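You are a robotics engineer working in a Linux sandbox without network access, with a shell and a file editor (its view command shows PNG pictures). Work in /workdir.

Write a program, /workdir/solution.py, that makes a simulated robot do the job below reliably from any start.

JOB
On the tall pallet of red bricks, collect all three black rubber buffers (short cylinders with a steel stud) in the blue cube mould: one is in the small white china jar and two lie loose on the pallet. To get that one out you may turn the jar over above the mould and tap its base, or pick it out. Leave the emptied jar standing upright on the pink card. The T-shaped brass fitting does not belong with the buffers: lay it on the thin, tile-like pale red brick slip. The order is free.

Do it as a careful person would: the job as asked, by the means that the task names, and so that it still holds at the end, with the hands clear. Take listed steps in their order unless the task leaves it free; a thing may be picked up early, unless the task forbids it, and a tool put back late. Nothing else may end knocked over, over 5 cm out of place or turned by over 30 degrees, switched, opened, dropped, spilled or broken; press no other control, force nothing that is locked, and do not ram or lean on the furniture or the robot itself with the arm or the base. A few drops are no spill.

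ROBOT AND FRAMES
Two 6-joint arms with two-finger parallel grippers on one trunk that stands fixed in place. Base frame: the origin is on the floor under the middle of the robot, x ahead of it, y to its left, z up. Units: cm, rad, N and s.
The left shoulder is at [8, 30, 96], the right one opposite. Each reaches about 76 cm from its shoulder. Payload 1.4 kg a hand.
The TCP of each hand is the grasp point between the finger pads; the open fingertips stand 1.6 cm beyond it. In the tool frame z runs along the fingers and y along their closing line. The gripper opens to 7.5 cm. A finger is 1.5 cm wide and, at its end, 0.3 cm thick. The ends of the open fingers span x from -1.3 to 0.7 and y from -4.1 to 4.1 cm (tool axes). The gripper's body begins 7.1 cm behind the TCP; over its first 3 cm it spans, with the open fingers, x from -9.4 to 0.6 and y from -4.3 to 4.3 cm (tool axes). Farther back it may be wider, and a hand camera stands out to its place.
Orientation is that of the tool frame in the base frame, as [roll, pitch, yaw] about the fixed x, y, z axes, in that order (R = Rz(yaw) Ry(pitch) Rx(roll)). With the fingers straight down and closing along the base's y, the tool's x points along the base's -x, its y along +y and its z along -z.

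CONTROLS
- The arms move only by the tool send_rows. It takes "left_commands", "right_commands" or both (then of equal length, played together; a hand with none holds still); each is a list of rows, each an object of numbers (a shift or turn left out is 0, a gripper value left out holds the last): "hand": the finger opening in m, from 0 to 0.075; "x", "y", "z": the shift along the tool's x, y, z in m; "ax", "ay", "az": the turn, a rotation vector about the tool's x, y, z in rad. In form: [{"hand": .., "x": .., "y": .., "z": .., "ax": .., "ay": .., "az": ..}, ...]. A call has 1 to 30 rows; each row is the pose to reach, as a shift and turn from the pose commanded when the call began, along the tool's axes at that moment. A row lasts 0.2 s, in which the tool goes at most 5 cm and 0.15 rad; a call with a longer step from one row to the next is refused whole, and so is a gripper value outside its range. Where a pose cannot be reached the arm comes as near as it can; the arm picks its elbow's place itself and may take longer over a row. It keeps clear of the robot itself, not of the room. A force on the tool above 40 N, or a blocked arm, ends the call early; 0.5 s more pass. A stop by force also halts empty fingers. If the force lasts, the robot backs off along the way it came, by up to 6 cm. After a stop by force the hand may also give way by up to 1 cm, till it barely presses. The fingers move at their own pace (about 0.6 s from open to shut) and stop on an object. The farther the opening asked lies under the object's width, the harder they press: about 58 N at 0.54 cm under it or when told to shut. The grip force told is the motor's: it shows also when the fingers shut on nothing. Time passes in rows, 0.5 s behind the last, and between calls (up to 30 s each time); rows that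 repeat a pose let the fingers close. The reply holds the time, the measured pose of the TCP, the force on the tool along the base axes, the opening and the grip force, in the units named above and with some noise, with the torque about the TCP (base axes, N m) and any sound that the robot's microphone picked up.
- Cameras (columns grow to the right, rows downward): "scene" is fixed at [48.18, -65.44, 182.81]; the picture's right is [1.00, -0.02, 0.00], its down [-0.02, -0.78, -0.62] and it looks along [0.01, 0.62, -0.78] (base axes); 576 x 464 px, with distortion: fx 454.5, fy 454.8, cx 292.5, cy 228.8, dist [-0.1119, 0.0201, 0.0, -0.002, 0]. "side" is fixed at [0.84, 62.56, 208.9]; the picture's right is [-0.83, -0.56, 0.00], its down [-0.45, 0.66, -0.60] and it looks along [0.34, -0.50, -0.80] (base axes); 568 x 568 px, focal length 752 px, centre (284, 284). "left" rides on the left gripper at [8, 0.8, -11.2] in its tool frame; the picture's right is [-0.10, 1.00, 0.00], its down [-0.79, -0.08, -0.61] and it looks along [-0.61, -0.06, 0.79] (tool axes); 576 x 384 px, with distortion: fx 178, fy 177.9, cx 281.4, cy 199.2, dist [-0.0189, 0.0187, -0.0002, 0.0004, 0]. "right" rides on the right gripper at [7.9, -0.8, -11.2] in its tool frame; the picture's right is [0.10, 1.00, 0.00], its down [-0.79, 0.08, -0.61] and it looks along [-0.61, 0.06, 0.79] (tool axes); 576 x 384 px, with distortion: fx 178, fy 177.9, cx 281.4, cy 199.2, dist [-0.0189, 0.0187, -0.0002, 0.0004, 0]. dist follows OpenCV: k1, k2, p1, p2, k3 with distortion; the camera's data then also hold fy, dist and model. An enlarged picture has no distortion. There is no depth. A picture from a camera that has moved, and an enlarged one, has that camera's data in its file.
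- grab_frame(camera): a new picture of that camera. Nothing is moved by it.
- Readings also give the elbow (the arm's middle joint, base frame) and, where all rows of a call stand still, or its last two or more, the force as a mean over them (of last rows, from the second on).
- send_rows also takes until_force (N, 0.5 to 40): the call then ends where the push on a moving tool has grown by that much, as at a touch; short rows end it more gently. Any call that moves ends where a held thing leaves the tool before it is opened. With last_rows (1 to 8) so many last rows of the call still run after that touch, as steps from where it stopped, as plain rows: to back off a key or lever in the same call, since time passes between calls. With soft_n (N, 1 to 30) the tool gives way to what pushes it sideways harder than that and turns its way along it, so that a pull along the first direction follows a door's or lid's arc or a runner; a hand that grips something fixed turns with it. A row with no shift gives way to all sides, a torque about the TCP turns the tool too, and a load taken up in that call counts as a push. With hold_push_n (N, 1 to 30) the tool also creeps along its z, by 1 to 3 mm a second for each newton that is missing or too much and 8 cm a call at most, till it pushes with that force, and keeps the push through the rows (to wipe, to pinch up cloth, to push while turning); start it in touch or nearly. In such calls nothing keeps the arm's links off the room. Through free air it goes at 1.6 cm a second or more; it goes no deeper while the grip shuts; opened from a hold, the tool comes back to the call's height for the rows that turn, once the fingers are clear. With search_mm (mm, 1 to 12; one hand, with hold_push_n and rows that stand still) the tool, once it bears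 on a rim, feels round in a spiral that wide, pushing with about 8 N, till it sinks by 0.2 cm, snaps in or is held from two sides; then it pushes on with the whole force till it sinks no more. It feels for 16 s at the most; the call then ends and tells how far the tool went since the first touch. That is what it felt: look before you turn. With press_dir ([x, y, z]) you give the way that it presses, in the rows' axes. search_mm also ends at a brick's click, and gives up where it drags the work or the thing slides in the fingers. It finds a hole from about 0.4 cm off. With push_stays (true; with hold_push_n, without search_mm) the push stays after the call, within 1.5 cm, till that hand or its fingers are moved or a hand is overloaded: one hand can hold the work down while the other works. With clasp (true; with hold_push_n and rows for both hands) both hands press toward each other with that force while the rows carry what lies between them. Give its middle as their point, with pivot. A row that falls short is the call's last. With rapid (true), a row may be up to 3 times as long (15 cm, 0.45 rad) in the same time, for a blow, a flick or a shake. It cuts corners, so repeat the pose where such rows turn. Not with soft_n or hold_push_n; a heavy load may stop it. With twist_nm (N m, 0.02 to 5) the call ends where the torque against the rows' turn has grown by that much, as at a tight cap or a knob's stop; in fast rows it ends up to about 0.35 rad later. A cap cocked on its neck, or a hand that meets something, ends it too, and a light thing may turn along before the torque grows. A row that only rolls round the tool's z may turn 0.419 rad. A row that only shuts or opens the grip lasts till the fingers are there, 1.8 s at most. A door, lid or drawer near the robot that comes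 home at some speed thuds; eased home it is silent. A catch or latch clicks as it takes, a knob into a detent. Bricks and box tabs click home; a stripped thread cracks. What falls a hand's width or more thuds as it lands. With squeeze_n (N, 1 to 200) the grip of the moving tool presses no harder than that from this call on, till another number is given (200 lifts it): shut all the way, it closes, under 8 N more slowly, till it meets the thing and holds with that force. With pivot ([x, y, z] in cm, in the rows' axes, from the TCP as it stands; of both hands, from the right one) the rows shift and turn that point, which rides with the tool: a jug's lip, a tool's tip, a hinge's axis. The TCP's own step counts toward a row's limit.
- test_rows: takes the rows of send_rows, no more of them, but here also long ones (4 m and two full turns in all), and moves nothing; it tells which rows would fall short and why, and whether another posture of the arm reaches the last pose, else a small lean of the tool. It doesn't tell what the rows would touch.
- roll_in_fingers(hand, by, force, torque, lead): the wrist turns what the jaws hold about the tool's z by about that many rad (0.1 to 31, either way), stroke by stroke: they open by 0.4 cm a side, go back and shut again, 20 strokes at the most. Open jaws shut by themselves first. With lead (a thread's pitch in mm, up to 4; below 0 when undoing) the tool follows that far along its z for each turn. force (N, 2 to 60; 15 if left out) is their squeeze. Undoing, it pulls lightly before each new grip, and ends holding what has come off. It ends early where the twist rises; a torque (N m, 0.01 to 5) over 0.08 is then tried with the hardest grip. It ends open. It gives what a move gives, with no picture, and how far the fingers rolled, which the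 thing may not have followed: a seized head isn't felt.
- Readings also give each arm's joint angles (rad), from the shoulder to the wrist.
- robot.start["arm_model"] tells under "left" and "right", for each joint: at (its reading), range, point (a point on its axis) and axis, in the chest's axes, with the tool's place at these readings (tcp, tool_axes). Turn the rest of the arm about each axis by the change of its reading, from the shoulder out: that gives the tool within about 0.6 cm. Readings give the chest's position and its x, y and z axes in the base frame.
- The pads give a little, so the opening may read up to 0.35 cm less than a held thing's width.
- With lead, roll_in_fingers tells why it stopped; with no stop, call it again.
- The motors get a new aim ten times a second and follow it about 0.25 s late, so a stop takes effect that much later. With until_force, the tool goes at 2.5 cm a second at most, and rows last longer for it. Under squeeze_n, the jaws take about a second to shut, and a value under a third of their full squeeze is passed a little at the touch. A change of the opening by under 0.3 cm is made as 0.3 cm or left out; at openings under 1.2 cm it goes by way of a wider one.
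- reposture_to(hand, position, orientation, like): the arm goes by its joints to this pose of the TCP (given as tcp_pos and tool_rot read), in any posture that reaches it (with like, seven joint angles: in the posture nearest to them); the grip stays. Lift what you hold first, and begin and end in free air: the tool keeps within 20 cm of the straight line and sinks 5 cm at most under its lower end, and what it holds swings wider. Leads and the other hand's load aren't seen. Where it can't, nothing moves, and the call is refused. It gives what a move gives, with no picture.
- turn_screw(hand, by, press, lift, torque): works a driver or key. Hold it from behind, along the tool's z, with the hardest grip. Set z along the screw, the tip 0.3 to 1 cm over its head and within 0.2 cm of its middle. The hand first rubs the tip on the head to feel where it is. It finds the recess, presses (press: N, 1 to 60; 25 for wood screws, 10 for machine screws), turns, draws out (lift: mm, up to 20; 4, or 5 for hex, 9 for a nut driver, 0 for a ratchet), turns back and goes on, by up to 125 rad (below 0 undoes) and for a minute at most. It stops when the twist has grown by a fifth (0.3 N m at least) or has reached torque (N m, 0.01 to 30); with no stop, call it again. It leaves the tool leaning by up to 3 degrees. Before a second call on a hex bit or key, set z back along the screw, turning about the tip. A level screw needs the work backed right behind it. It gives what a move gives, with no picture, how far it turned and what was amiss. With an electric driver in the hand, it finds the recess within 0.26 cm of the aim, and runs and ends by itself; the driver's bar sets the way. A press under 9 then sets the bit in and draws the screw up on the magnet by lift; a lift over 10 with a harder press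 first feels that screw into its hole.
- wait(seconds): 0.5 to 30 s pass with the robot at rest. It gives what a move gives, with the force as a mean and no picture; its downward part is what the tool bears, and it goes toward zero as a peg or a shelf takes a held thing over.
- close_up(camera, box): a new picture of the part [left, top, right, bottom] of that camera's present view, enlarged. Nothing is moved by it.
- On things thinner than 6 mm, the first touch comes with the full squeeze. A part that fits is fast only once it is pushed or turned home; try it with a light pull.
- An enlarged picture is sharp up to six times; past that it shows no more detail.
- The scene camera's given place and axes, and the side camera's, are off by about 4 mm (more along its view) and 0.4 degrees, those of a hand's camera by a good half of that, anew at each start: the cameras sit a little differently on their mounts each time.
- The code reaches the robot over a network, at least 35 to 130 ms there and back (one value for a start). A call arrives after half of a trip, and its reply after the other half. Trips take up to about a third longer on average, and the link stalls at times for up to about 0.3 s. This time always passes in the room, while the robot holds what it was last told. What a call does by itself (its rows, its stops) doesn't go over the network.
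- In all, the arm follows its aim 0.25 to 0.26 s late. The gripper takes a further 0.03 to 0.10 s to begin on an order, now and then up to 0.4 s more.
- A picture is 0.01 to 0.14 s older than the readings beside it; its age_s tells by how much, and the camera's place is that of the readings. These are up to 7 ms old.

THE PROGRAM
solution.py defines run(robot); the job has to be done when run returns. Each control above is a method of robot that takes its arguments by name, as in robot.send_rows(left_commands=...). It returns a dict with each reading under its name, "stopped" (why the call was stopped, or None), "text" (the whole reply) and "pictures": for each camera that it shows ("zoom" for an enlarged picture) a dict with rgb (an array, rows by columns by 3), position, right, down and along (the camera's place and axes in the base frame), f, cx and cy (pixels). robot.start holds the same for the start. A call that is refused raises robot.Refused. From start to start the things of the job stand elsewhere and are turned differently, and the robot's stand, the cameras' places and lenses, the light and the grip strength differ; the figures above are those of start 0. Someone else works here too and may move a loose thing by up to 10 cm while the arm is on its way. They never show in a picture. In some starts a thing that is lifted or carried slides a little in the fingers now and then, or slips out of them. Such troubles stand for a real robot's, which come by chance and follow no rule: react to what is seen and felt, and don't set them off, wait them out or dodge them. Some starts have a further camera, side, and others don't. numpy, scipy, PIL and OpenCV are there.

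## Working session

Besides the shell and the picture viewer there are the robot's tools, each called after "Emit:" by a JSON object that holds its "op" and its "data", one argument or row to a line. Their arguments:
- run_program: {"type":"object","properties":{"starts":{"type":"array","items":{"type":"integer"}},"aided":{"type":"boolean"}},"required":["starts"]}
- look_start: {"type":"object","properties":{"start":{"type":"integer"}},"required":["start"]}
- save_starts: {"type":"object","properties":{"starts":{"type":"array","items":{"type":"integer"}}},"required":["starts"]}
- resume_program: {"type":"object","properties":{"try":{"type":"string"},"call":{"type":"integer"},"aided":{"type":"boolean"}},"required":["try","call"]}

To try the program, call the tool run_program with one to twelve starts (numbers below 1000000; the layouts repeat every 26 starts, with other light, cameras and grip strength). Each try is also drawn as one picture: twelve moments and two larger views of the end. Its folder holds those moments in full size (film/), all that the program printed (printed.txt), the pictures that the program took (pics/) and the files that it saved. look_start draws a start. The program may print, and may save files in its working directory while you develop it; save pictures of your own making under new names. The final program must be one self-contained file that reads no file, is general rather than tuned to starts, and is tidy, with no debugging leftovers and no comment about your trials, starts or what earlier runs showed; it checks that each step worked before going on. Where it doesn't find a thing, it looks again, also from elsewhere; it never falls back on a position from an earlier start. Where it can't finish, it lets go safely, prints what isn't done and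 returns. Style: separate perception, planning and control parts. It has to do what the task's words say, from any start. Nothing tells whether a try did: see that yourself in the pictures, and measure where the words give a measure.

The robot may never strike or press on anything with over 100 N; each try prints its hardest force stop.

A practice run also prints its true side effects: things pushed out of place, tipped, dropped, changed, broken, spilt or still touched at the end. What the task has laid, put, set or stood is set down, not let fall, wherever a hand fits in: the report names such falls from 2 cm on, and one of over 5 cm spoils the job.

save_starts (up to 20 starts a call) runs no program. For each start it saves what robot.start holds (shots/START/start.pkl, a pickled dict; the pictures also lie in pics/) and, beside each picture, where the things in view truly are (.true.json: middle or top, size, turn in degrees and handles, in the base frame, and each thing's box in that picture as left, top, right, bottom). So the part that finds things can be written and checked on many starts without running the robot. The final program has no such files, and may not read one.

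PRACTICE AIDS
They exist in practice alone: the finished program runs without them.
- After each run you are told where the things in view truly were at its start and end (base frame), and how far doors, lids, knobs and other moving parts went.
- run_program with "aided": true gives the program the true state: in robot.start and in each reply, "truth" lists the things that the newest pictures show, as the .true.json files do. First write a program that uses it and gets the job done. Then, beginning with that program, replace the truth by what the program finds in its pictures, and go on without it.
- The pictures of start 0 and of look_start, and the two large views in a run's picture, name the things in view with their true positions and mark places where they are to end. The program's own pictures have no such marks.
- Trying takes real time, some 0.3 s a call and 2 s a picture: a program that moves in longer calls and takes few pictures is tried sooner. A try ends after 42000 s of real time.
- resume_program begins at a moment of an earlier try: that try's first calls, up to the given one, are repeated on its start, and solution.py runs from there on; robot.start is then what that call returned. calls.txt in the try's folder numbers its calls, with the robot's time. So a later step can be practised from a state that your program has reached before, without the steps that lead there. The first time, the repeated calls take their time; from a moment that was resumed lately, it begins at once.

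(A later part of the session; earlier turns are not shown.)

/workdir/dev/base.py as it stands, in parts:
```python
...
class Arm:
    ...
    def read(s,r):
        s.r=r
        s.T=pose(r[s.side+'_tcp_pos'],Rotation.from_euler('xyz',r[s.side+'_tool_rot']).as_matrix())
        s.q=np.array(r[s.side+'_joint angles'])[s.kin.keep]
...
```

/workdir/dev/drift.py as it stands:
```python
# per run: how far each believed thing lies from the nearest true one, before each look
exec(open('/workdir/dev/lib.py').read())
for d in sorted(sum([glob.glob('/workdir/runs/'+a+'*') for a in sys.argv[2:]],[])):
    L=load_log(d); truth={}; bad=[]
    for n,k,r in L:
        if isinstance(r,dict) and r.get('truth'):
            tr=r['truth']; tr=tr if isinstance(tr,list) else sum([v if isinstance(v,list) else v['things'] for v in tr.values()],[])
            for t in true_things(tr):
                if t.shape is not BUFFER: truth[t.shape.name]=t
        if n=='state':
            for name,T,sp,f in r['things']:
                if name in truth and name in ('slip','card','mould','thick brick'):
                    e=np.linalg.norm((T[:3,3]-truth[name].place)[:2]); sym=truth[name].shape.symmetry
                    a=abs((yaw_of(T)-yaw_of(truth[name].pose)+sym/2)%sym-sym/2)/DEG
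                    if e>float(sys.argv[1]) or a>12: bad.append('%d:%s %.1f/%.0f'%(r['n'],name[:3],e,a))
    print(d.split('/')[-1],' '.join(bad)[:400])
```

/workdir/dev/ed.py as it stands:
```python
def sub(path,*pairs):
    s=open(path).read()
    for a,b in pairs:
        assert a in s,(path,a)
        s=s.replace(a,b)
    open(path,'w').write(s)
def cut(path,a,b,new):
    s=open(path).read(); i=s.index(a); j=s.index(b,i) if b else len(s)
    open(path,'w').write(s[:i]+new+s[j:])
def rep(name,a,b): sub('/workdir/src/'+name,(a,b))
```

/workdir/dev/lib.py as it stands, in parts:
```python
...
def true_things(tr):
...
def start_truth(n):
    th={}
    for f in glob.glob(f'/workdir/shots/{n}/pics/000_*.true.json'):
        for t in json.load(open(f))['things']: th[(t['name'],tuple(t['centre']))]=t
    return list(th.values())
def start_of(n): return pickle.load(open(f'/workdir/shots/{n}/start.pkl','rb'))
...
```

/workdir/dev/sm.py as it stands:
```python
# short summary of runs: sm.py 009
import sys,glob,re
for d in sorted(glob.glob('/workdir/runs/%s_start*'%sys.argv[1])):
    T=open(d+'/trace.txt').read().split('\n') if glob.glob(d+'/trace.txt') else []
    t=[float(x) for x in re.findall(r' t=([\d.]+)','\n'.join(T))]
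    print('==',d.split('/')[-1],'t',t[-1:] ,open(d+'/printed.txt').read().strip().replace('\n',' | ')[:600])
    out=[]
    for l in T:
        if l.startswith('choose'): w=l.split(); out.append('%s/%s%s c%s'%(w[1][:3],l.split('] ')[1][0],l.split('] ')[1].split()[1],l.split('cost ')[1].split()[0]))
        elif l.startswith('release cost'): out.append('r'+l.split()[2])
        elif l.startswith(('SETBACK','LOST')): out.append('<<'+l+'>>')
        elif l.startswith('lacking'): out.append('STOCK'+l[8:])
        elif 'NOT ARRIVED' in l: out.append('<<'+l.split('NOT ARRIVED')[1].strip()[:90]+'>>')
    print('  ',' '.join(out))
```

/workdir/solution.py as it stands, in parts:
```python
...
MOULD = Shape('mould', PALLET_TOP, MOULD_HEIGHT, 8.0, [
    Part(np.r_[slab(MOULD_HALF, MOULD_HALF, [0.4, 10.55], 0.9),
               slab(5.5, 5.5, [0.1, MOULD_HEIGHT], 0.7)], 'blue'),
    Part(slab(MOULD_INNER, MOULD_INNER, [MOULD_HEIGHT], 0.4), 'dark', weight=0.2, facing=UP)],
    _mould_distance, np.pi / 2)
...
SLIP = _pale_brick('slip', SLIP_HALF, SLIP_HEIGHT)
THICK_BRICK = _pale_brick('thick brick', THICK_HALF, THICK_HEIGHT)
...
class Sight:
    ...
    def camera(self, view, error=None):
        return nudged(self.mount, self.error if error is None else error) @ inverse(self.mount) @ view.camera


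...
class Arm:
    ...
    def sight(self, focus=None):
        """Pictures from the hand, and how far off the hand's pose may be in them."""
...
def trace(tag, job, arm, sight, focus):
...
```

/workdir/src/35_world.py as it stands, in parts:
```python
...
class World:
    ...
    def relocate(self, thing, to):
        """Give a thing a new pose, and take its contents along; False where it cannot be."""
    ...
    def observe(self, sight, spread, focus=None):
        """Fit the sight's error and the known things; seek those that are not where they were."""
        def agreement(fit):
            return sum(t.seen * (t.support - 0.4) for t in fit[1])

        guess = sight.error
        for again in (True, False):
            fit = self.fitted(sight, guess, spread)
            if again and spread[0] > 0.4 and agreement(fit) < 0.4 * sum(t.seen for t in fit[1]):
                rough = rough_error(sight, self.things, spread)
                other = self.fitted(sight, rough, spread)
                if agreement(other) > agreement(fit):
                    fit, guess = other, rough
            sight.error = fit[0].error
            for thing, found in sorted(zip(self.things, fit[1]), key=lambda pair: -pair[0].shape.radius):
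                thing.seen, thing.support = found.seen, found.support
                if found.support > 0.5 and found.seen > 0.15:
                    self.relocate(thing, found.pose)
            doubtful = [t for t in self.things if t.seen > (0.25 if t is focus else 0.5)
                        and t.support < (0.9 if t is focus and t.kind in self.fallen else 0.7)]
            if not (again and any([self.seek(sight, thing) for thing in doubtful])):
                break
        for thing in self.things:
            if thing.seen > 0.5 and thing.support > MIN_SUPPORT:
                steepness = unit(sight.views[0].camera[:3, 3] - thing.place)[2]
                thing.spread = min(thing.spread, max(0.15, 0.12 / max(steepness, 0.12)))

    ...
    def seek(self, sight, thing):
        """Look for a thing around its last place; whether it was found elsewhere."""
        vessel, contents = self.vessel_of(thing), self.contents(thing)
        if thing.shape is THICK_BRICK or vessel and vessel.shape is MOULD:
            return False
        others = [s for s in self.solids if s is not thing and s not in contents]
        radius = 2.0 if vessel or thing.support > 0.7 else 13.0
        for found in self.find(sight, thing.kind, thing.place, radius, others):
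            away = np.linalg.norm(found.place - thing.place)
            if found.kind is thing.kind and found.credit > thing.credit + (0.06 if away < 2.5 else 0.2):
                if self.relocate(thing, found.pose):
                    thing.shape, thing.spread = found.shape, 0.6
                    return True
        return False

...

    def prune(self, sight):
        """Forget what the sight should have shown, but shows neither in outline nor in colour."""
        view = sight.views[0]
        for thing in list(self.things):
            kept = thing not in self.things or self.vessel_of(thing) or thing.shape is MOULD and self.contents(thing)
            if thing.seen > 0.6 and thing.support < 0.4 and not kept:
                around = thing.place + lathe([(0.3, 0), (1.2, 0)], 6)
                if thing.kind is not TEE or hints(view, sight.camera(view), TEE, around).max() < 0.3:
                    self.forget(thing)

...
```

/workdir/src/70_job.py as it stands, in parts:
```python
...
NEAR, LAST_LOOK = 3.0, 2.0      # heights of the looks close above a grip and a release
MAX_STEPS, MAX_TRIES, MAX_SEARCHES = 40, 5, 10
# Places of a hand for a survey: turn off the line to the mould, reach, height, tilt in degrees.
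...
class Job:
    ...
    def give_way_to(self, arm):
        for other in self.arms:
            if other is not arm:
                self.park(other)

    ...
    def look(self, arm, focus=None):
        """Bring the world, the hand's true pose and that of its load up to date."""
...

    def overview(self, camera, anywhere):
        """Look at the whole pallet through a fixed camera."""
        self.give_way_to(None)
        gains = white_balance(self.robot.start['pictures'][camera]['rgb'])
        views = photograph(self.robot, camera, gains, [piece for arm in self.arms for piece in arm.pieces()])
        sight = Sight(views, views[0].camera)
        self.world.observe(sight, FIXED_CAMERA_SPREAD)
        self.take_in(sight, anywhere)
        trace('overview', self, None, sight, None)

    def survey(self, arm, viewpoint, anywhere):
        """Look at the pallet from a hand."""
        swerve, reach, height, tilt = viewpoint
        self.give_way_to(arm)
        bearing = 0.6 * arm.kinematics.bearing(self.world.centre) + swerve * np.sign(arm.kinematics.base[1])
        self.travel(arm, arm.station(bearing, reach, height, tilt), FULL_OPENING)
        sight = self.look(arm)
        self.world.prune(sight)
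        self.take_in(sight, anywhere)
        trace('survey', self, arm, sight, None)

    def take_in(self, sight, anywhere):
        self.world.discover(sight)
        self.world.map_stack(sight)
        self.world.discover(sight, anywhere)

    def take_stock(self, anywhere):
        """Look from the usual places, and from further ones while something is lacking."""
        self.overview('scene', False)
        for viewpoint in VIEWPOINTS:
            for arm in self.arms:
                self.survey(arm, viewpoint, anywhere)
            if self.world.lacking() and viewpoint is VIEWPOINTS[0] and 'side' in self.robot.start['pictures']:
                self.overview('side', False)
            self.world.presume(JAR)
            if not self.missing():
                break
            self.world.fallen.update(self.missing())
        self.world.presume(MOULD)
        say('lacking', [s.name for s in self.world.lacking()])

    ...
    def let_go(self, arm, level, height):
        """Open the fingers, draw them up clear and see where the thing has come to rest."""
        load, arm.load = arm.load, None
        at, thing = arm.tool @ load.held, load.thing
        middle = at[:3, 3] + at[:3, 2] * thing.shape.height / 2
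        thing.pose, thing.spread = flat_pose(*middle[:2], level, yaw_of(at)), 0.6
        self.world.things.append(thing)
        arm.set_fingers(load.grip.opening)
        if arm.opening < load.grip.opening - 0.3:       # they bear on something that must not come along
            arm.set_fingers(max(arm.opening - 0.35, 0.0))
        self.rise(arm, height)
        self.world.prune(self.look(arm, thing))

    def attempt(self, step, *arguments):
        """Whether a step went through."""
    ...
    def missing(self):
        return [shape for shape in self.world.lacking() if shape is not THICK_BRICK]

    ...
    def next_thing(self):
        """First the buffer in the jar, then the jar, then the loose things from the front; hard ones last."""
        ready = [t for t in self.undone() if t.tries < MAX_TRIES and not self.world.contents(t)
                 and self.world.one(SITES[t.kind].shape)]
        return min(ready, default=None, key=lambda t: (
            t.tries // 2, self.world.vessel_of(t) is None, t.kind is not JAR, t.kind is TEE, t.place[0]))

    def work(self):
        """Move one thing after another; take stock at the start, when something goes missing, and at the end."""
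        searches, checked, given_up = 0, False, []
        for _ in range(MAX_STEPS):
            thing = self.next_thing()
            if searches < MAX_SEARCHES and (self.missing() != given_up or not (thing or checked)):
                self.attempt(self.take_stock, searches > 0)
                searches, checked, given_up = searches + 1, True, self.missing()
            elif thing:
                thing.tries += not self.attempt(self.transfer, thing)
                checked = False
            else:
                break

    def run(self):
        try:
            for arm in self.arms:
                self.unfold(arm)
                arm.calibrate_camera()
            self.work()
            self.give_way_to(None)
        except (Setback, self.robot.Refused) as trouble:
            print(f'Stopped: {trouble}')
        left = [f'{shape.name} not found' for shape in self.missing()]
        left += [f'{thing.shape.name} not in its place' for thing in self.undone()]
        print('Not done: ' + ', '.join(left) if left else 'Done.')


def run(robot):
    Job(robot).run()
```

View /workdir/v/a.png

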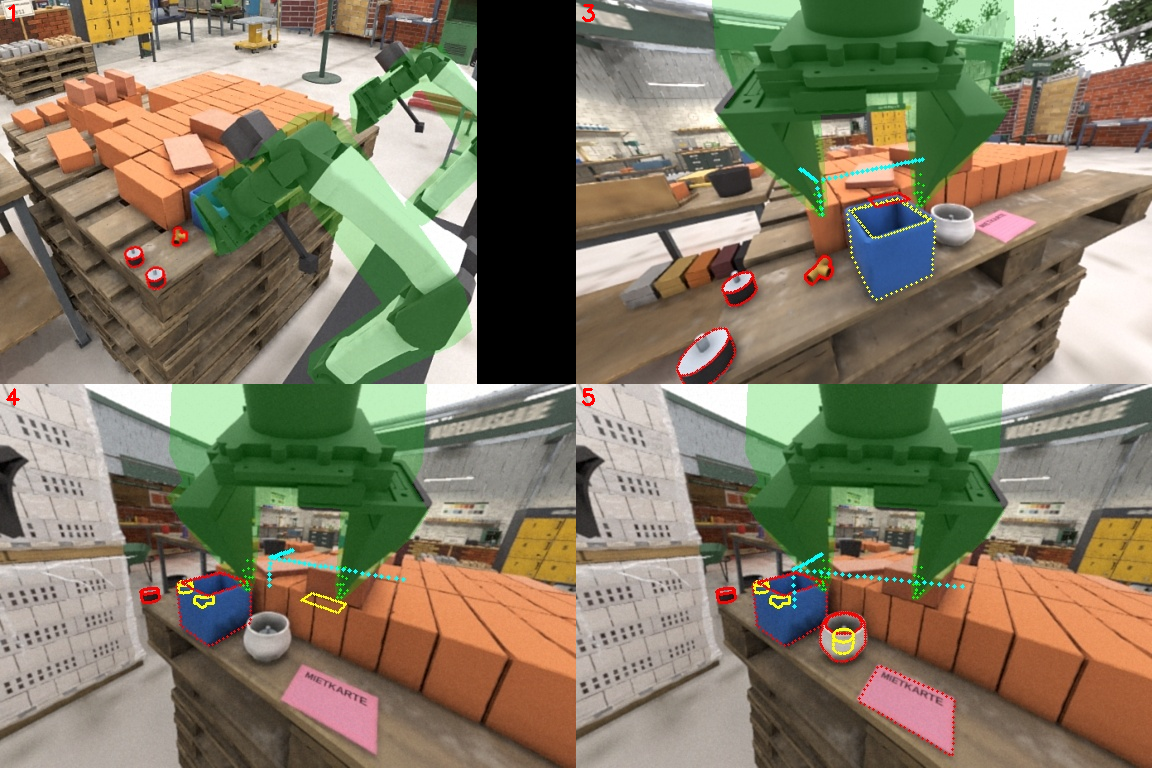

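```bash
cd /workdir && cat > /tmp/e3.py <<'EOF'
exec(open('/workdir/dev/ed.py').read())
rep('35_world.py','''            doubtful = [t for t in self.things if t.seen > (0.25 if t is focus else 0.5)
                        and t.support < (0.9 if t is focus and t.kind in self.fallen else 0.7)]
            if not (again and any([self.seek(sight, thing) for thing in doubtful])):
''','''            if not (again and any([self.seek(sight, thing) for thing in self.things if doubtful(thing)])):
''')
rep('35_world.py','''        guess = sight.error
        for again in''','''        def doubtful(thing):
            if thing is focus:
                return thing.seen > 0.25 and thing.support < (0.9 if thing.kind in self.fallen else 0.7)
            return thing.seen > 0.5 and thing.support < 0.7 and thing.shape not in (SLIP, THICK_BRICK)

        guess = sight.error
        for again in''')
rep('35_world.py','''        if thing.shape is THICK_BRICK or vessel and vessel.shape is MOULD:
''','''        if vessel and vessel.shape is MOULD:
''')
rep('35_world.py','''            if found.kind is thing.kind and found.credit > thing.credit + (0.06 if away < 2.5 else 0.2):
                if self.relocate(thing, found.pose):
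                    thing.shape, thing.spread = found.shape, 0.6
                    return True
''','''            better = found.credit > thing.credit + (0.06 if away < 2.5 else 0.2)
            if better and found.kind is thing.kind and away < radius + 3 and self.relocate(thing, found.pose):
                thing.shape, thing.spread = found.shape, 0.6
                return True
''')
rep('35_world.py','''    def prune(self, sight):
        """Forget what the sight should have shown, but shows neither in outline nor in colour."""
        view = sight.views[0]
        for thing in list(self.things):
''','''    def prune(self, sight, things):
        """Forget those things that the sight should have shown, but shows neither in outline nor in colour."""
        view = sight.views[0]
        for thing in list(things):
''')
rep('70_job.py',"self.world.prune(sight)","self.world.prune(sight, self.world.things)")
rep('70_job.py',"self.world.prune(self.look(arm, thing))","self.world.prune(self.look(arm, thing), [thing])")
rep('70_job.py','''    def overview(self, camera, anywhere):
        """Look at the whole pallet through a fixed camera."""
        self.give_way_to(None)
''','''    def overview(self, camera):
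        """Look at the whole pallet through a fixed camera."""
''')
rep('70_job.py','''        self.take_in(sight, anywhere)
        trace('overview\'''','''        self.take_in(sight)
        trace('overview\'''')
rep('70_job.py',"def take_in(self, sight, anywhere):","def take_in(self, sight, anywhere=False):")
rep('70_job.py','''        self.overview('scene', False)
''','''        self.give_way_to(None)
        self.overview('scene')
''')
rep('70_job.py','''                self.overview('side', False)
''','''                self.give_way_to(None)
                self.overview('side')
''')
rep('70_job.py','''        try:
            for arm in self.arms:
''','''        try:
            self.overview('scene')
            for arm in self.arms:
''')
rep('70_job.py',"40, 5, 10","40, 6, 12")
cut('/workdir/src/70_job.py','    def work(self):','    def run(self):','''    def work(self):
        """Move one thing after another.

        Take stock at the start, when something goes missing, after every second failure, and at the end.
        """
        searches, checked, in_doubt, given_up = 0, False, True, []
        for _ in range(MAX_STEPS):
            thing = self.next_thing()
            if searches < MAX_SEARCHES and (in_doubt or self.missing() != given_up or not (thing or checked)):
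                self.attempt(self.take_stock, searches > 0)
                searches, checked, in_doubt, given_up = searches + 1, True, False, self.missing()
            elif thing:
                checked = False
                if not self.attempt(self.transfer, thing):
                    thing.tries += 1
                    in_doubt = thing.tries % 2 == 0
            else:
                break

''')
EOF
python /tmp/e3.py && ./mk.sh && python -m pyflakes solution.py; cat > dev/q4.py <<'EOF'
# start scene picture: what is found, against truth
exec(open('/workdir/dev/lib.py').read())
say=trace=lambda *a:None
class R:
    def __init__(s,st): s.start=st
    def grab_frame(s,camera): return s.start
for n in range(40):
    j=Job(R(start_of(n))); t=time.time(); j.overview('scene'); T=true_things(start_truth(n)); out=[]
    for x in j.world.things:
        e=min([np.linalg.norm((x.place-y.place)[:2]) for y in T if y.shape is x.shape]+[99])
        out.append(x.shape.name[:3]+('' if e<3 else '!%.0f'%e))
    print(n,'%.0fs'%(time.time()-t),' '.join(out))
EOF
python dev/q4.py
```

```text
0 1s mou jar buf sli thi!99 car tee buf buf
1 1s mou jar buf sli thi!99 car tee buf buf
2 1s mou jar buf sli thi!99 car tee buf
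3 1s mou jar buf sli thi car tee buf buf
4 1s mou jar buf sli thi!99 car tee buf buf
5 2s mou sli thi!99 car tee buf buf
6 1s mou jar buf sli thi!99 car tee buf buf
7 1s mou jar buf sli thi!99 car tee buf buf
8 2s mou sli thi!99 car tee buf buf
9 1s mou jar buf sli thi!99 car tee buf buf
10 1s mou jar buf sli thi!99 car tee buf buf
11 1s mou jar buf sli thi!99 car tee buf buf
12 1s mou jar buf sli thi!99 car tee buf buf
13 1s mou jar buf sli thi!99 car tee buf buf
14 2s mou sli thi car tee buf buf
15 1s mou jar buf sli thi car tee buf buf
16 1s mou jar buf sli thi car tee buf buf
17 1s mou jar buf sli thi car tee buf buf
18 1s mou jar buf sli thi car
19 1s mou jar buf sli thi!99 car tee buf buf
20 1s sli thi!99 buf mou
21 1s sli thi!99 car tee buf buf
22 2s mou jar buf thi!99 car buf buf
23 2s mou sli thi!99 car tee buf buf
24 1s mou jar buf thi!99 car tee buf buf sli
25 1s mou jar buf sli thi!99 car tee buf buf
26 1s mou jar buf sli thi!99 car tee buf buf
27 1s mou jar buf sli thi!99 car tee buf buf
28 1s mou jar buf sli thi!99 car tee buf buf
29 1s mou jar buf sli thi car tee buf buf
30 1s mou jar buf sli thi!99 car tee buf buf
31 1s mou sli thi!99 car tee buf buf
32 2s mou sli thi!99 tee buf buf car
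33 1s mou jar buf sli thi!99 car tee buf buf
34 1s mou jar buf sli thi!99 car tee buf buf
35 1s mou jar buf sli thi!99 car tee buf buf
36 1s mou jar buf sli thi!99 car tee buf buf
37 1s mou jar buf sli thi!99 car tee buf
38 1s mou jar buf sli thi!99 car tee buf buf
39 1s mou jar buf sli thi!99 car tee buf buf
python3.13: No module named pyflakes
```

Emit:
{"op": "run_program", "data": {
  "starts": [100,135,136,138,139,140,141,142,143,144,145,146],
  "aided": true
}}

```text
start 100: the program ran to its end; ended at 359 s after 139 calls; force stops 0; side effects: none; picture: runs/021_start100/film.png
truly, at the start (base frame, cm): rubber buffer middle [51.5, -4.5, 97.7], turned 86.0 degrees; empty cube mould middle [52.1, 10.5, 99.9], turned 86.0 degrees; rubber buffer middle [49.9, 35.7, 96.9], turned -167.0 degrees; rubber buffer middle [59.1, 34.5, 96.9], turned -91.0 degrees; sugar bowl middle [51.5, -4.5, 97.7], turned 86.0 degrees; index card middle [48.5, -18.4, 94.6], turned -88.0 degrees; brass tee middle [56.4, 22.0, 95.5], turned 129.0 degrees; brick slip middle [72.0, 2.4, 106.6], turned 148.0 degrees; facing brick middle [68.5, -34.7, 100.1], turned 176.0 degrees; facing brick middle [69.3, -28.2, 100.1], turned 175.0 degrees; facing brick middle [68.2, -41.3, 100.1], turned 175.0 degrees; facing brick middle [69.5, -21.5, 100.0], turned 176.0 degrees; facing brick middle [67.6, -47.9, 100.1], turned 176.0 degrees; facing brick middle [69.9, -15.0, 100.1], turned 175.0 degrees
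truly, at the end (base frame, cm): rubber buffer middle [54.7, 7.4, 97.7], turned 118.0 degrees; empty cube mould middle [52.1, 10.5, 99.9], turned 86.0 degrees; rubber buffer middle [54.2, 12.0, 97.7], turned 95.0 degrees; rubber buffer middle [49.7, 8.8, 97.7], turned -107.0 degrees; sugar bowl middle [48.5, -18.3, 98.0], turned 59.0 degrees; index card middle [48.5, -18.4, 94.6], turned -88.0 degrees; brass tee middle [67.9, 3.9, 108.5], turned 161.0 degrees; brick slip middle [72.0, 2.4, 106.6], turned 148.0 degrees; facing brick middle [68.5, -34.7, 100.1], turned 176.0 degrees; facing brick middle [68.2, -41.3, 100.1], turned 175.0 degrees; facing brick middle [69.3, -28.2, 100.1], turned 175.0 degrees; facing brick middle [67.6, -47.9, 100.1], turned 176.0 degrees; facing brick middle [69.5, -21.5, 100.0], turned 176.0 degrees; facing brick middle [70.3, -14.5, 108.5], turned 177.0 degrees; facing brick middle [67.3, -54.5, 100.1], turned 176.0 degrees
Done.

start 135: the program ran to its end; ended at 410 s after 143 calls; force stops 0; side effects: none; picture: runs/021_start135/film.png
truly, at the start (base frame, cm): rubber buffer middle [51.5, -5.4, 97.7], turned 94.0 degrees; empty cube mould middle [50.1, 9.6, 99.9], turned 94.0 degrees; rubber buffer middle [44.8, 26.2, 96.9], turned 179.0 degrees; rubber buffer middle [53.8, 26.7, 96.9], turned 177.0 degrees; sugar bowl middle [51.5, -5.4, 97.7], turned 94.0 degrees; index card middle [51.3, -23.2, 94.6], turned -37.0 degrees; brass tee middle [49.9, 20.1, 95.5], turned -113.0 degrees; brick slip middle [70.9, 4.4, 106.6], turned 155.0 degrees; facing brick middle [69.5, 19.9, 100.0], turned -176.0 degrees; facing brick middle [72.5, -32.8, 100.1], turned -177.0 degrees; facing brick middle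 [72.4, -26.3, 100.1], turned -177.0 degrees; facing brick middle [71.7, -19.7, 100.0], turned -176.0 degrees; facing brick middle [69.6, 13.2, 100.0], turned -176.0 degrees
truly, at the end (base frame, cm): rubber buffer middle [52.9, 6.8, 97.7], turned 128.0 degrees; empty cube mould middle [50.1, 9.6, 99.9], turned 94.0 degrees; rubber buffer middle [52.5, 12.4, 97.7], turned -165.0 degrees; rubber buffer middle [48.8, 9.2, 97.7], turned 168.0 degrees; sugar bowl middle [51.3, -23.2, 98.0], turned 63.0 degrees; index card middle [51.3, -23.2, 94.6], turned -37.0 degrees; brass tee middle [65.8, 6.4, 108.5], turned -99.0 degrees; brick slip middle [70.9, 4.4, 106.6], turned 155.0 degrees; facing brick middle [69.5, 19.9, 100.0], turned -176.0 degrees; facing brick middle [72.5, -32.8, 100.1], turned -177.0 degrees
pick: it has been moved
transfer: the buffer is not in its place
place: the arm was stopped on its way
transfer: the arm was stopped on its way
Done.

start 136: the program ran to its end; ended at 363 s after 136 calls; force stops 0; side effects: none; picture: runs/021_start136/film.png
truly, at the start (base frame, cm): rubber buffer middle [54.2, -9.6, 97.7], turned 93.0 degrees; empty cube mould middle [52.8, 5.3, 99.9], turned 93.0 degrees; rubber buffer middle [50.0, 25.8, 96.9], turned -66.0 degrees; rubber buffer middle [58.6, 31.1, 96.9], turned 104.0 degrees; sugar bowl middle [54.2, -9.6, 97.7], turned 93.0 degrees; index card middle [54.4, -28.2, 94.6], turned 61.0 degrees; brass tee middle [54.9, 18.2, 95.5], turned -124.0 degrees; brick slip middle [73.7, 0.1, 106.6], turned 155.0 degrees
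truly, at the end (base frame, cm): rubber buffer middle [55.7, 8.1, 97.7], turned 122.0 degrees; empty cube mould middle [52.8, 5.3, 99.9], turned 93.0 degrees; rubber buffer middle [55.6, 2.6, 97.7], turned -48.0 degrees; rubber buffer middle [50.7, 6.9, 97.3], turned 59.0 degrees; sugar bowl middle [54.5, -28.2, 98.0], turned 93.0 degrees; index card middle [54.4, -28.2, 94.6], turned 61.0 degrees; brass tee middle [70.2, 1.3, 108.5], turned -98.0 degrees; brick slip middle [73.7, 0.1, 106.6], turned 155.0 degrees
place: the arm was stopped on its way
transfer: the arm was stopped on its way
Done.

start 138: the program ran to its end; ended at 367 s after 134 calls; force stops 0; side effects: none; picture: runs/021_start138/film.png
truly, at the start (base frame, cm): rubber buffer middle [49.3, -11.4, 97.7], turned 94.0 degrees; empty cube mould middle [46.9, 5.7, 99.9], turned 9.0 degrees; rubber buffer middle [44.7, 26.7, 96.9], turned 91.0 degrees; rubber buffer middle [52.2, 25.9, 96.9], turned -72.0 degrees; sugar bowl middle [49.3, -11.4, 97.7], turned 94.0 degrees; index card middle [48.7, -25.0, 94.6], turned -66.0 degrees; brass tee middle [45.5, 17.7, 95.5], turned 101.0 degrees; brick slip middle [68.6, -1.5, 106.6], turned 156.0 degrees; facing brick middle [67.1, 14.0, 100.0], turned -176.0 degrees; facing brick middle [70.5, -32.1, 100.1], turned -176.0 degrees; facing brick middle [69.1, -19.0, 100.1], turned -176.0 degrees; facing brick middle [67.2, 7.3, 100.0], turned -176.0 degrees; facing brick middle [70.6, -38.7, 100.1], turned -176.0 degrees; facing brick middle [68.9, -12.4, 100.1], turned -176.0 degrees
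truly, at the end (base frame, cm): rubber buffer middle [48.8, 8.6, 97.7], turned 106.0 degrees; empty cube mould middle [46.9, 5.7, 99.9], turned 9.0 degrees; rubber buffer middle [49.3, 3.4, 97.7], turned 30.0 degrees; rubber buffer middle [45.1, 5.3, 97.7], turned -63.0 degrees; sugar bowl middle [48.6, -25.0, 98.0], turned 69.0 degrees; index card middle [48.7, -25.0, 94.6], turned -66.0 degrees; brass tee middle [67.1, -2.2, 108.5], turned -169.0 degrees; brick slip middle [68.6, -1.5, 106.6], turned 156.0 degrees; facing brick middle [69.4, -18.5, 108.5], turned -174.0 degrees; facing brick middle [70.5, -32.1, 100.1], turned -176.0 degrees; facing brick middle [69.6, -25.5, 100.0], turned -176.0 degrees; facing brick middle [70.6, -38.7, 100.1], turned -176.0 degrees; facing brick middle [69.1, -19.0, 100.1], turned -176.0 degrees; facing brick middle [67.1, 14.0, 100.0], turned -176.0 degrees; facing brick middle [71.3, -45.3, 100.1], turned -176.0 degrees
Done.

start 139: the program ran to its end; ended at 351 s after 135 calls; force stops 0; side effects: none; picture: runs/021_start139/film.png
truly, at the start (base frame, cm): rubber buffer middle [52.2, -13.7, 97.7], turned 93.0 degrees; empty cube mould middle [50.9, 1.3, 99.9], turned 93.0 degrees; rubber buffer middle [50.3, 25.4, 96.9], turned 5.0 degrees; rubber buffer middle [68.3, 19.1, 96.9], turned 29.0 degrees; sugar bowl middle [52.2, -13.7, 97.7], turned 93.0 degrees; index card middle [50.4, -31.0, 94.6], turned 88.0 degrees; brass tee middle [53.4, 13.2, 95.5], turned -147.0 degrees; brick slip middle [71.7, -4.2, 106.6], turned 155.0 degrees; facing brick middle [72.2, -28.3, 100.0], turned -177.0 degrees; facing brick middle [71.8, -21.8, 100.1], turned -177.0 degrees; facing brick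 middle [72.8, -34.9, 100.1], turned -177.0 degrees
truly, at the end (base frame, cm): rubber buffer middle [53.6, 4.3, 97.7], turned 100.0 degrees; empty cube mould middle [50.9, 1.3, 99.9], turned 93.0 degrees; rubber buffer middle [53.6, -1.4, 97.7], turned -4.0 degrees; rubber buffer middle [49.1, -0.7, 97.7], turned 40.0 degrees; sugar bowl middle [50.3, -31.0, 98.0], turned 65.0 degrees; index card middle [50.4, -31.0, 94.6], turned 88.0 degrees; brass tee middle [67.5, -3.0, 108.5], turned -100.0 degrees; brick slip middle [71.7, -4.2, 106.6], turned 155.0 degrees; facing brick middle [72.1, -21.2, 108.5], turned -175.0 degrees; facing brick middle [72.2, -28.3, 100.0], turned -177.0 degrees; facing brick middle [72.8, -34.9, 100.1], turned -177.0 degrees
Done.

start 140: the program ran to its end; ended at 358 s after 138 calls; force stops 0; side effects: none; picture: runs/021_start140/film.png
truly, at the start (base frame, cm): rubber buffer middle [50.9, -6.9, 97.7], turned 89.0 degrees; empty cube mould middle [49.7, 10.1, 99.9], turned -106.0 degrees; rubber buffer middle [50.9, 29.2, 96.9], turned -25.0 degrees; rubber buffer middle [57.6, 30.5, 96.9], turned 153.0 degrees; sugar bowl middle [50.9, -6.9, 97.7], turned 89.0 degrees; index card middle [49.9, -26.0, 94.6], turned 127.0 degrees; brass tee middle [50.1, 21.9, 95.5], turned -124.0 degrees; brick slip middle [71.1, 1.3, 106.6], turned 151.0 degrees; facing brick middle [69.8, -35.9, 100.1], turned 179.0 degrees; facing brick middle [70.2, -29.4, 100.1], turned 179.0 degrees; facing brick middle [70.0, -22.7, 100.0], turned 179.0 degrees; facing brick middle [69.9, -42.6, 100.1], turned 179.0 degrees; facing brick middle [70.0, -16.2, 100.1], turned 179.0 degrees; facing brick middle [70.9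, 16.9, 100.0], turned 179.0 degrees
truly, at the end (base frame, cm): rubber buffer middle [51.8, 7.1, 97.7], turned 108.0 degrees; empty cube mould middle [49.7, 10.1, 99.9], turned -106.0 degrees; rubber buffer middle [52.2, 11.9, 97.7], turned -36.0 degrees; rubber buffer middle [47.9, 9.8, 97.7], turned 143.0 degrees; sugar bowl middle [50.0, -26.0, 98.0], turned 53.0 degrees; index card middle [49.9, -26.0, 94.6], turned 127.0 degrees; brass tee middle [69.2, 2.2, 108.5], turned -77.0 degrees; brick slip middle [71.1, 1.3, 106.6], turned 151.0 degrees; facing brick middle [69.8, -35.9, 100.1], turned 179.0 degrees; facing brick middle [69.9, -42.6, 100.1], turned 179.0 degrees; facing brick middle [70.2, -29.4, 100.1], turned 179.0 degrees; facing brick middle [69.7, -49.2, 100.1], turned 179.0 degrees; facing brick middle [70.0, -22.7, 100.0], turned 179.0 degrees; facing brick middle [70.3, -15.7, 108.5], turned -179.0 degrees
Done.

start 141: the program ran to its end; ended at 371 s after 135 calls; force stops 0; side effects: none; picture: runs/021_start141/film.png
truly, at the start (base frame, cm): rubber buffer middle [50.3, -12.9, 97.7], turned 95.0 degrees; empty cube mould middle [47.6, -0.1, 99.9], turned 9.0 degrees; rubber buffer middle [45.3, 25.7, 96.9], turned 173.0 degrees; rubber buffer middle [53.4, 25.1, 96.9], turned -130.0 degrees; sugar bowl middle [50.3, -12.9, 97.7], turned 95.0 degrees; index card middle [51.1, -28.7, 94.6], turned -70.0 degrees; brass tee middle [44.6, 15.5, 95.5], turned 113.0 degrees; brick slip middle [69.5, -2.6, 106.6], turned 157.0 degrees; facing brick middle [67.6, 12.8, 100.0], turned -175.0 degrees; facing brick middle [70.9, -26.6, 100.0], turned -175.0 degrees; facing brick middle [70.3, -20.2, 100.1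], turned -175.0 degrees; facing brick middle [71.9, -33.2, 100.1], turned -175.0 degrees; facing brick middle [67.9, 6.2, 100.0], turned -175.0 degrees; facing brick middle [72.1, -39.8, 100.1], turned -175.0 degrees; facing brick middle [69.9, -13.5, 100.1], turned -175.0 degrees
truly, at the end (base frame, cm): rubber buffer middle [49.1, 1.8, 97.7], turned 77.0 degrees; empty cube mould middle [47.5, -0.1, 99.9], turned 9.0 degrees; rubber buffer middle [50.8, -2.4, 97.7], turned 128.0 degrees; rubber buffer middle [46.2, -3.3, 97.7], turned -133.0 degrees; sugar bowl middle [51.3, -28.7, 98.0], turned 91.0 degrees; index card middle [51.1, -28.7, 94.6], turned -70.0 degrees; brass tee middle [66.7, -2.5, 108.5], turned 116.0 degrees; brick slip middle [69.5, -2.6, 106.6], turned 157.0 degrees; facing brick middle [70.5, -19.6, 108.5], turned -173.0 degrees; facing brick middle [70.9, -26.6, 100.0], turned -175.0 degrees; facing brick middle [71.9, -33.2, 100.1], turned -175.0 degrees; facing brick middle [70.3, -20.2, 100.1], turned -175.0 degrees; facing brick middle [72.1, -39.8, 100.1], turned -175.0 degrees
Done.

start 142: the program ran to its end; ended at 357 s after 145 calls; force stops 0; side effects: none; picture: runs/021_start142/film.png
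truly, at the start (base frame, cm): rubber buffer middle [51.9, -9.8, 97.7], turned 84.0 degrees; empty cube mould middle [52.9, 5.1, 99.9], turned 84.0 degrees; rubber buffer middle [54.7, 27.1, 96.9], turned 84.0 degrees; rubber buffer middle [62.6, 23.7, 96.9], turned 84.0 degrees; sugar bowl middle [51.9, -9.8, 97.7], turned 84.0 degrees; index card middle [50.5, -22.8, 94.6], turned 84.0 degrees; brass tee middle [54.2, 18.1, 95.5], turned 84.0 degrees; brick slip middle [72.7, -3.5, 106.6], turned 146.0 degrees; facing brick middle [69.0, -34.0, 100.1], turned 174.0 degrees; facing brick middle [68.0, -40.4, 100.1], turned 174.0 degrees; facing brick middle [69.4, -27.3, 100.0], turned 174.0 degrees; facing brick middle [70.0, -20.8, 100.1], turned 174.0 degrees; facing brick middle [67.6, -47.1, 100.1], turned 174.0 degrees; facing brick middle [66.8, -53.6, 100.1], turned 174.0 degrees; facing brick middle [71.0, -14.2, 100.1], turned 174.0 degrees
truly, at the end (base frame, cm): rubber buffer middle [56.2, 7.4, 97.7], turned 90.0 degrees; empty cube mould middle [52.9, 5.1, 99.9], turned 84.0 degrees; rubber buffer middle [55.2, 2.7, 97.7], turned 80.0 degrees; rubber buffer middle [50.4, 3.7, 97.7], turned 74.0 degrees; sugar bowl middle [50.3, -22.9, 98.0], turned 68.0 degrees; index card middle [50.5, -22.8, 94.6], turned 84.0 degrees; brass tee middle [68.4, -0.2, 108.5], turned 72.0 degrees; brick slip middle [72.7, -3.5, 106.6], turned 146.0 degrees; facing brick middle [68.0, -40.4, 100.1], turned 174.0 degrees; facing brick middle [69.0, -34.0, 100.1], turned 174.0 degrees; facing brick middle [67.6, -47.1, 100.1], turned 174.0 degrees; facing brick middle [69.4, -27.3, 100.0], turned 174.0 degrees; facing brick middle [70.4, -20.3, 108.5], turned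 176.0 degrees; facing brick middle [66.8, -53.6, 100.1], turned 174.0 degrees; facing brick middle [70.0, -20.8, 100.1], turned 174.0 degrees
Done.

start 143: the program ran to its end; ended at 415 s after 158 calls; force stops 0; side effects: brass tee tipped; picture: runs/021_start143/film.png
truly, at the start (base frame, cm): rubber buffer middle [52.5, -10.0, 97.7], turned 90.0 degrees; empty cube mould middle [52.1, 5.0, 99.9], turned 90.0 degrees; rubber buffer middle [51.8, 27.0, 96.9], turned 90.0 degrees; rubber buffer middle [59.9, 24.4, 96.9], turned 90.0 degrees; sugar bowl middle [52.5, -10.0, 97.7], turned 90.0 degrees; index card middle [52.4, -23.0, 94.6], turned 90.0 degrees; brass tee middle [52.1, 18.0, 95.5], turned 90.0 degrees; brick slip middle [72.6, -1.7, 106.6], turned 151.0 degrees; facing brick middle [71.6, -25.7, 100.0], turned 179.0 degrees; facing brick middle [71.9, -32.4, 100.1], turned 179.0 degrees; facing brick middle [71.5, -38.9, 100.1], turned 179.0 degrees; facing brick middle [71.6, -19.2, 100.1], turned 179.0 degrees
truly, at the end (base frame, cm): rubber buffer middle [54.7, 7.8, 97.7], turned 75.0 degrees; empty cube mould middle [52.0, 5.0, 99.9], turned 89.0 degrees; rubber buffer middle [54.7, 2.9, 97.7], turned 56.0 degrees; rubber buffer middle [50.0, 6.0, 97.3], turned 76.0 degrees; sugar bowl middle [52.2, -23.1, 98.0], turned 65.0 degrees; index card middle [52.4, -23.0, 94.6], turned 90.0 degrees; brass tee middle [69.2, 0.6, 108.5], turned 77.0 degrees; brick slip middle [72.6, -1.7, 106.6], turned 151.0 degrees; facing brick middle [71.5, -38.9, 100.1], turned 179.0 degrees; facing brick middle [71.9, -32.4, 100.1], turned 179.0 degrees; facing brick middle [71.6, -25.7, 100.0], turned 179.0 degrees;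 facing brick middle [71.9, -18.7, 108.5], turned -179.0 degrees
pick: it slipped out of the fingers
transfer: the tee is not in its place
Done.

start 144: the program ran to its end; ended at 379 s after 137 calls; force stops 0; side effects: none; picture: runs/021_start144/film.png
truly, at the start (base frame, cm): rubber buffer middle [48.1, -16.7, 97.7], turned 96.0 degrees; empty cube mould middle [46.1, -1.9, 99.9], turned 96.0 degrees; rubber buffer middle [43.4, 20.0, 96.9], turned 96.0 degrees; rubber buffer middle [51.8, 18.3, 96.9], turned 96.0 degrees; sugar bowl middle [48.1, -16.7, 97.7], turned 96.0 degrees; index card middle [49.3, -29.7, 94.6], turned 96.0 degrees; brass tee middle [44.7, 11.1, 95.5], turned 96.0 degrees; brick slip middle [67.1, -6.3, 106.6], turned 157.0 degrees; facing brick middle [68.1, -23.8, 100.1], turned -175.0 degrees; facing brick middle [68.8, -30.3, 100.0], turned -174.0 degrees; facing brick middle [67.7, -17.2, 100.1], turned -174.0 degrees; facing brick middle [69.7, -36.9, 100.1], turned -175.0 degrees; facing brick middle [66.8, -10.7, 100.1], turned -174.0 degrees; facing brick middle [65.2, 9.1, 100.0], turned -174.0 degrees; facing brick middle [68.3, -23.3, 108.5], turned -173.0 degrees; facing brick middle [70.0, -43.5, 100.1], turned -174.0 degrees
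truly, at the end (base frame, cm): rubber buffer middle [48.5, -0.6, 97.7], turned 73.0 degrees; empty cube mould middle [46.1, -1.9, 99.9], turned 96.0 degrees; rubber buffer middle [49.1, -4.5, 100.1], turned 91.0 degrees; rubber buffer middle [43.5, -1.3, 97.7], turned 68.0 degrees; sugar bowl middle [49.1, -29.6, 98.0], turned 101.0 degrees; index card middle [49.3, -29.7, 94.6], turned 96.0 degrees; brass tee middle [65.0, -6.4, 108.5], turned 110.0 degrees; brick slip middle [67.1, -6.3, 106.6], turned 157.0 degrees; facing brick middle [68.3, -23.3, 108.5], turned -173.0 degrees; facing brick middle [68.8, -30.3, 100.0], turned -174.0 degrees; facing brick middle [68.1, -23.8, 100.1], turned -175.0 degrees; facing brick middle [69.7, -36.9, 100.1], turned -175.0 degrees; facing brick middle [70.0, -43.5, 100.1], turned -174.0 degrees; facing brick middle [67.7, -17.2, 100.1], turned -174.0 degrees; facing brick middle [65.2, 9.1, 100.0], turned -174.0 degrees
Done.

start 145: the program ran to its end; ended at 352 s after 138 calls; force stops 0; side effects: none; picture: runs/021_start145/film.png
truly, at the start (base frame, cm): rubber buffer middle [50.4, -13.1, 97.7], turned 85.0 degrees; empty cube mould middle [51.3, 1.8, 99.9], turned 85.0 degrees; rubber buffer middle [52.9, 23.8, 96.9], turned 85.0 degrees; rubber buffer middle [60.8, 20.5, 96.9], turned 85.0 degrees; sugar bowl middle [50.4, -13.1, 97.7], turned 85.0 degrees; index card middle [49.2, -26.1, 94.6], turned 85.0 degrees; brass tee middle [52.4, 14.8, 95.5], turned 85.0 degrees; brick slip middle [71.1, -6.6, 106.6], turned 146.0 degrees; facing brick middle [68.1, -30.4, 100.0], turned 175.0 degrees; facing brick middle [67.8, -37.1, 100.1], turned 174.0 degrees; facing brick middle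 [68.7, -24.0, 100.1], turned 174.0 degrees; facing brick middle [66.8, -43.6, 100.1], turned 174.0 degrees; facing brick middle [69.6, -17.4, 100.1], turned 175.0 degrees; facing brick middle [66.5, -50.3, 100.1], turned 174.0 degrees; facing brick middle [69.0, -23.4, 108.5], turned 176.0 degrees
truly, at the end (base frame, cm): rubber buffer middle [54.6, 4.3, 97.7], turned 74.0 degrees; empty cube mould middle [51.4, 1.8, 99.9], turned 85.0 degrees; rubber buffer middle [53.7, -0.8, 97.7], turned 72.0 degrees; rubber buffer middle [50.4, 2.8, 97.7], turned 91.0 degrees; sugar bowl middle [49.0, -26.2, 98.0], turned 50.0 degrees; index card middle [49.2, -26.1, 94.6], turned 85.0 degrees; brass tee middle [67.1, -4.1, 108.5], turned 71.0 degrees; brick slip middle [71.1, -6.6, 106.6], turned 146.0 degrees; facing brick middle [67.8, -37.1, 100.1], turned 174.0 degrees; facing brick middle [66.8, -43.6, 100.1], turned 174.0 degrees; facing brick middle [69.0, -23.4, 108.5], turned 176.0 degrees; facing brick middle [68.1, -30.4, 100.0], turned 175.0 degrees; facing brick middle [66.5, -50.3, 100.1], turned 174.0 degrees; facing brick middle [68.7, -24.0, 100.1], turned 174.0 degrees; facing brick middle [65.8, -56.8, 100.1], turned 174.0 degrees; facing brick middle [69.6, -17.4, 100.1], turned 175.0 degrees
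Done.

start 146: the program ran to its end; ended at 383 s after 139 calls; force stops 0; side effects: brass tee was dropped, not set down; picture: runs/021_start146/film.png
truly, at the start (base frame, cm): rubber buffer middle [45.7, -31.4, 97.7], turned 83.0 degrees; empty cube mould middle [46.9, -13.1, 99.9], turned 165.0 degrees; rubber buffer middle [46.2, -1.5, 96.9], turned -161.0 degrees; rubber buffer middle [66.5, 6.2, 96.9], turned 5.0 degrees; sugar bowl middle [45.7, -31.4, 97.7], turned 83.0 degrees; index card middle [43.0, -52.1, 94.6], turned 78.0 degrees; brass tee middle [54.7, -0.8, 95.5], turned -93.0 degrees; brick slip middle [66.6, -25.3, 106.6], turned 145.0 degrees; facing brick middle [63.0, -49.1, 100.0], turned 173.0 degrees; facing brick middle [63.7, -42.6, 100.1], turned 173.0 degrees; facing brick middle [62.6, -55.7, 100.1], turned 173.0 degrees; facing brick middle [64.1, -42.1, 108.5], turned 175.0 degrees; facing brick middle [61.5, -62.2, 100.1], turned 173.0 degrees; facing brick middle [64.8, -36.0, 100.1], turned 173.0 degrees; facing brick middle [61.0, -68.9, 100.1], turned 173.0 degrees; facing brick middle [65.3, -29.5, 100.1], turned 173.0 degrees
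truly, at the end (base frame, cm): empty cube mould middle [46.9, -13.1, 99.9], turned 165.0 degrees; rubber buffer middle [48.7, -16.1, 97.7], turned -168.0 degrees; rubber buffer middle [44.6, -13.2, 97.3], turned 53.0 degrees; sugar bowl middle [43.0, -52.2, 98.0], turned 65.0 degrees; index card middle [43.0, -52.1, 94.6], turned 78.0 degrees; brass tee middle [63.2, -25.6, 108.5], turned -87.0 degrees; brick slip middle [66.6, -25.3, 106.6], turned 145.0 degrees; facing brick middle [64.1, -42.1, 108.5], turned 175.0 degrees; facing brick middle [63.7, -42.6, 100.1], turned 173.0 degrees; facing brick middle [64.8, -36.0, 100.1], turned 173.0 degrees; facing brick middle [65.3, -29.5, 100.1], turned 173.0 degrees; facing brick middle [63.0, -49.1, 100.0], turned 173.0 degrees; facing brick middle [66.4, -22.9, 100.1], turned 173.0 degrees; facing brick middle [62.6, -55.7, 100.1], turned 173.0 degrees; facing brick middle [66.8, -16.4, 100.0], turned 173.0 degrees; facing brick middle [61.5, -62.2, 100.1], turned 173.0 degrees
place: it slipped out of the fingers
transfer: the tee is not in its place
Done.
```

```bash
cd /workdir && python dev/sm.py 021 | cut -c1-520 | grep -A1 "135\|136\|143\|146"; python dev/drift.py 3 021 | awk 'NF>1' | cut -c1-200; for s in 143 146; do grep -B12 -A3 "^LOST" runs/021_start$s/trace.txt | grep -v "miss \[" | cut -c1-250; echo; done
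```

```text
== 021_start135 t [409.5] pick: it has been moved | transfer: the buffer is not in its place | place: the arm was stopped on its way | transfer: the arm was stopped on its way | Done.
   STOCK[] buf/l1 c8.0 r2.1 r1.9 jar/r1 c1.2 r0.0 r0.0 buf/l0 c5.0 <<SETBACK pick it has been moved>> <<SETBACK transfer the buffer is not in its place>> buf/l1 c5.6 r3.0 r3.0 buf/l0 c1.6 r2.6 r0.9 tee/l2 c8.0 r1.3 r1.1 <<left hand out of reach, approached as far as the arm can: row 3 (row 3: the arm is stretch>> <<left hand out of reach, approached as far as the arm can: row 1 (row 1: the arm is stretch>> <<SETBACK place the arm was stopped on its way>> <<left hand out of reach, approached as far as the arm can: r
== 021_start136 t [362.7] place: the arm was stopped on its way | transfer: the arm was stopped on its way | Done.
   STOCK[] buf/r1 c8.2 r6.4 r5.2 r5.2 jar/r0 c1.2 r0.0 r0.0 buf/l0 c3.6 r3.2 r2.3 buf/l0 c5.2 r4.8 r4.9 tee/l0 c2.8 r2.1 r1.8 <<left hand out of reach, approached as far as the arm can: row 2 (row 2: the arm is stretch>> <<SETBACK place the arm was stopped on its way>> <<left hand out of reach, approached as far as the arm can: row 13 (row 13: the arm is stret>> <<SETBACK transfer the arm was stopped on its way>> STOCK[]
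--
== 021_start143 t [414.9] pick: it slipped out of the fingers | transfer: the tee is not in its place | Done.
   STOCK[] buf/r0 c9.1 r6.4 r5.9 jar/r1 c1.1 r0.0 r0.0 <<right hand out of reach, approached as far as the arm can: row 1 (row 1: joint 4 at its en>> buf/l0 c3.5 r3.0 r2.9 buf/l0 c5.2 r4.8 r4.9 tee/l1 c3.0 <<stopped in row 12 (left hand): the held thing left the tool; the commanded pose is now the>> <<LOST tee [ 51.71  18.6  104.76] 0.0>> <<SETBACK pick it slipped out of the fingers>> <<SETBACK transfer the tee is not in its place>> STOCK[] tee/l0 c6.8 r2.1 r1.8 STOCK[]
--
== 021_start146 t [383.1] place: it slipped out of the fingers | transfer: the tee is not in its place | Done.
   STOCK[] buf/r0 c4.2 r3.1 r3.2 jar/r0 c0.8 r0.0 r0.0 buf/l0 c5.5 r4.6 r4.3 buf/l0 c5.9 r5.6 r5.5 tee/r0 c1.1 r0.1 r0.1 r0.0 <<stopped in row 3 (right hand): the held thing left the tool; the commanded pose is now the>> <<LOST tee [ 62.62 -25.31 114.94] 0.0>> <<SETBACK place it slipped out of the fingers>> <<SETBACK transfer the tee is not in its place>> STOCK[]
refined 3.0 0.4 [-1.69 49.32  0.67]
   send 111 t=318.2 rows 9 l aim-read [-0.02 -0.02 -0.72 -0.1   0.59  0.19] F [1.4, -1.0, 1.7] w 7.06 0.1   
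#32 look l tcp [51.9 18.6 99.7] err [-0.3  0.3  0.4 -0.2 -1.   1.1] mou:0.4/1.00 *tee:1.0/0.99 [52.75 18.55 94.5 ]
   send 114 t=320.2 rows 5 l aim-read [-0.01  0.07 -0.64  0.12  0.8   0.11] F [-1.2, -1.0, 3.3] w 7.06 0.1   
#33 look l tcp [51.9 18.6 96.2] err [-0.4  0.3  0.4 -0.1 -0.8  1.3] mou:0.2/1.00 *tee:1.0/0.98 [52.78 18.61 94.5 ]
at grip, off [-0.15 -0.02 -0.09]
   send 117 t=322.3 rows 2 l aim-read [-0.02  0.1  -0.6   0.13  0.8   0.22] F [-1.4, 0.4, 0.8] w 4.61 52.5   
gripped 4.61
   send 118 t=325.5 rows 12 l aim-read [ 0.05 -0.03  1.16  0.08 -1.02 -0.04] F [0.4, -0.2, 0.3] w 0.0 40.8 NOT ARRIVED stopped in row 12 (left hand): the held thing left the tool; the commanded pose is now the measured one stopped in row 12 (left han
LOST tee [ 51.71  18.6  104.76] 0.0
SETBACK pick it slipped out of the fingers
   send 120 t=328.7 rows 5 l aim-read [-0.15  0.08  0.48 -0.01 -0.68 -0.07] F [-3.6, 1.8, -4.7] w 0.0 40.3   

   send 117 t=345.1 rows 15 r aim-read [ 0.28 -0.22 -0.07 -0.31 -0.44  0.27] F [0.3, 0.5, 1.2] w 4.6 60.3   
held [-0.05  0.24 -0.06 -2.34 20.64  2.03] 4.6
#34 look r tcp [ 62.9 -24.7 113.9] err [ 0.5  0.2 -1.  -1.1  2.3  2.6] *sli:1.0/0.90 [ 66.84 -25.01 105.7 ]
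release cost 0.1 [ 1.65  0.08 -6.67  0.61  0.08  0.    0.55  0.01]
   send 120 t=348.2 rows 3 r aim-read [-0.16 -0.1   0.92  0.   -1.66 -0.06] F [6.5, 0.4, 3.0] w 4.6 59.9   
held [  0.05   0.03   0.04  -2.86 -16.37   0.43] 4.6
#35 look r tcp [ 62.1 -24.6 113.9] err [ 0.7  0.1 -1.2 -1.5  2.6  2.3] *sli:1.0/0.87 [ 66.7  -24.93 105.7 ]
release cost 0.0 [ 0.25  0.05 -0.85  4.44  0.21  0.    0.7   0.  ]
   send 123 t=352.1 rows 3 r aim-read [ 0.19 -0.23 -0.21  0.08  0.34  0.01] F [-0.3, -0.1, -0.1] w 0.0 46.3 NOT ARRIVED stopped in row 3 (right hand): the held thing left the tool; the commanded pose is now the measured one stopped in row 3 (right ha
LOST tee [ 62.62 -25.31 114.94] 0.0
SETBACK place it slipped out of the fingers
SETBACK transfer the tee is not in its place
   send 125 t=356.9 rows 13 r aim-read [-0.47  0.05 -0.2   0.29  0.33 -0.09] F [1.7, -0.6, 3.0] w 0.0 46.0   
```

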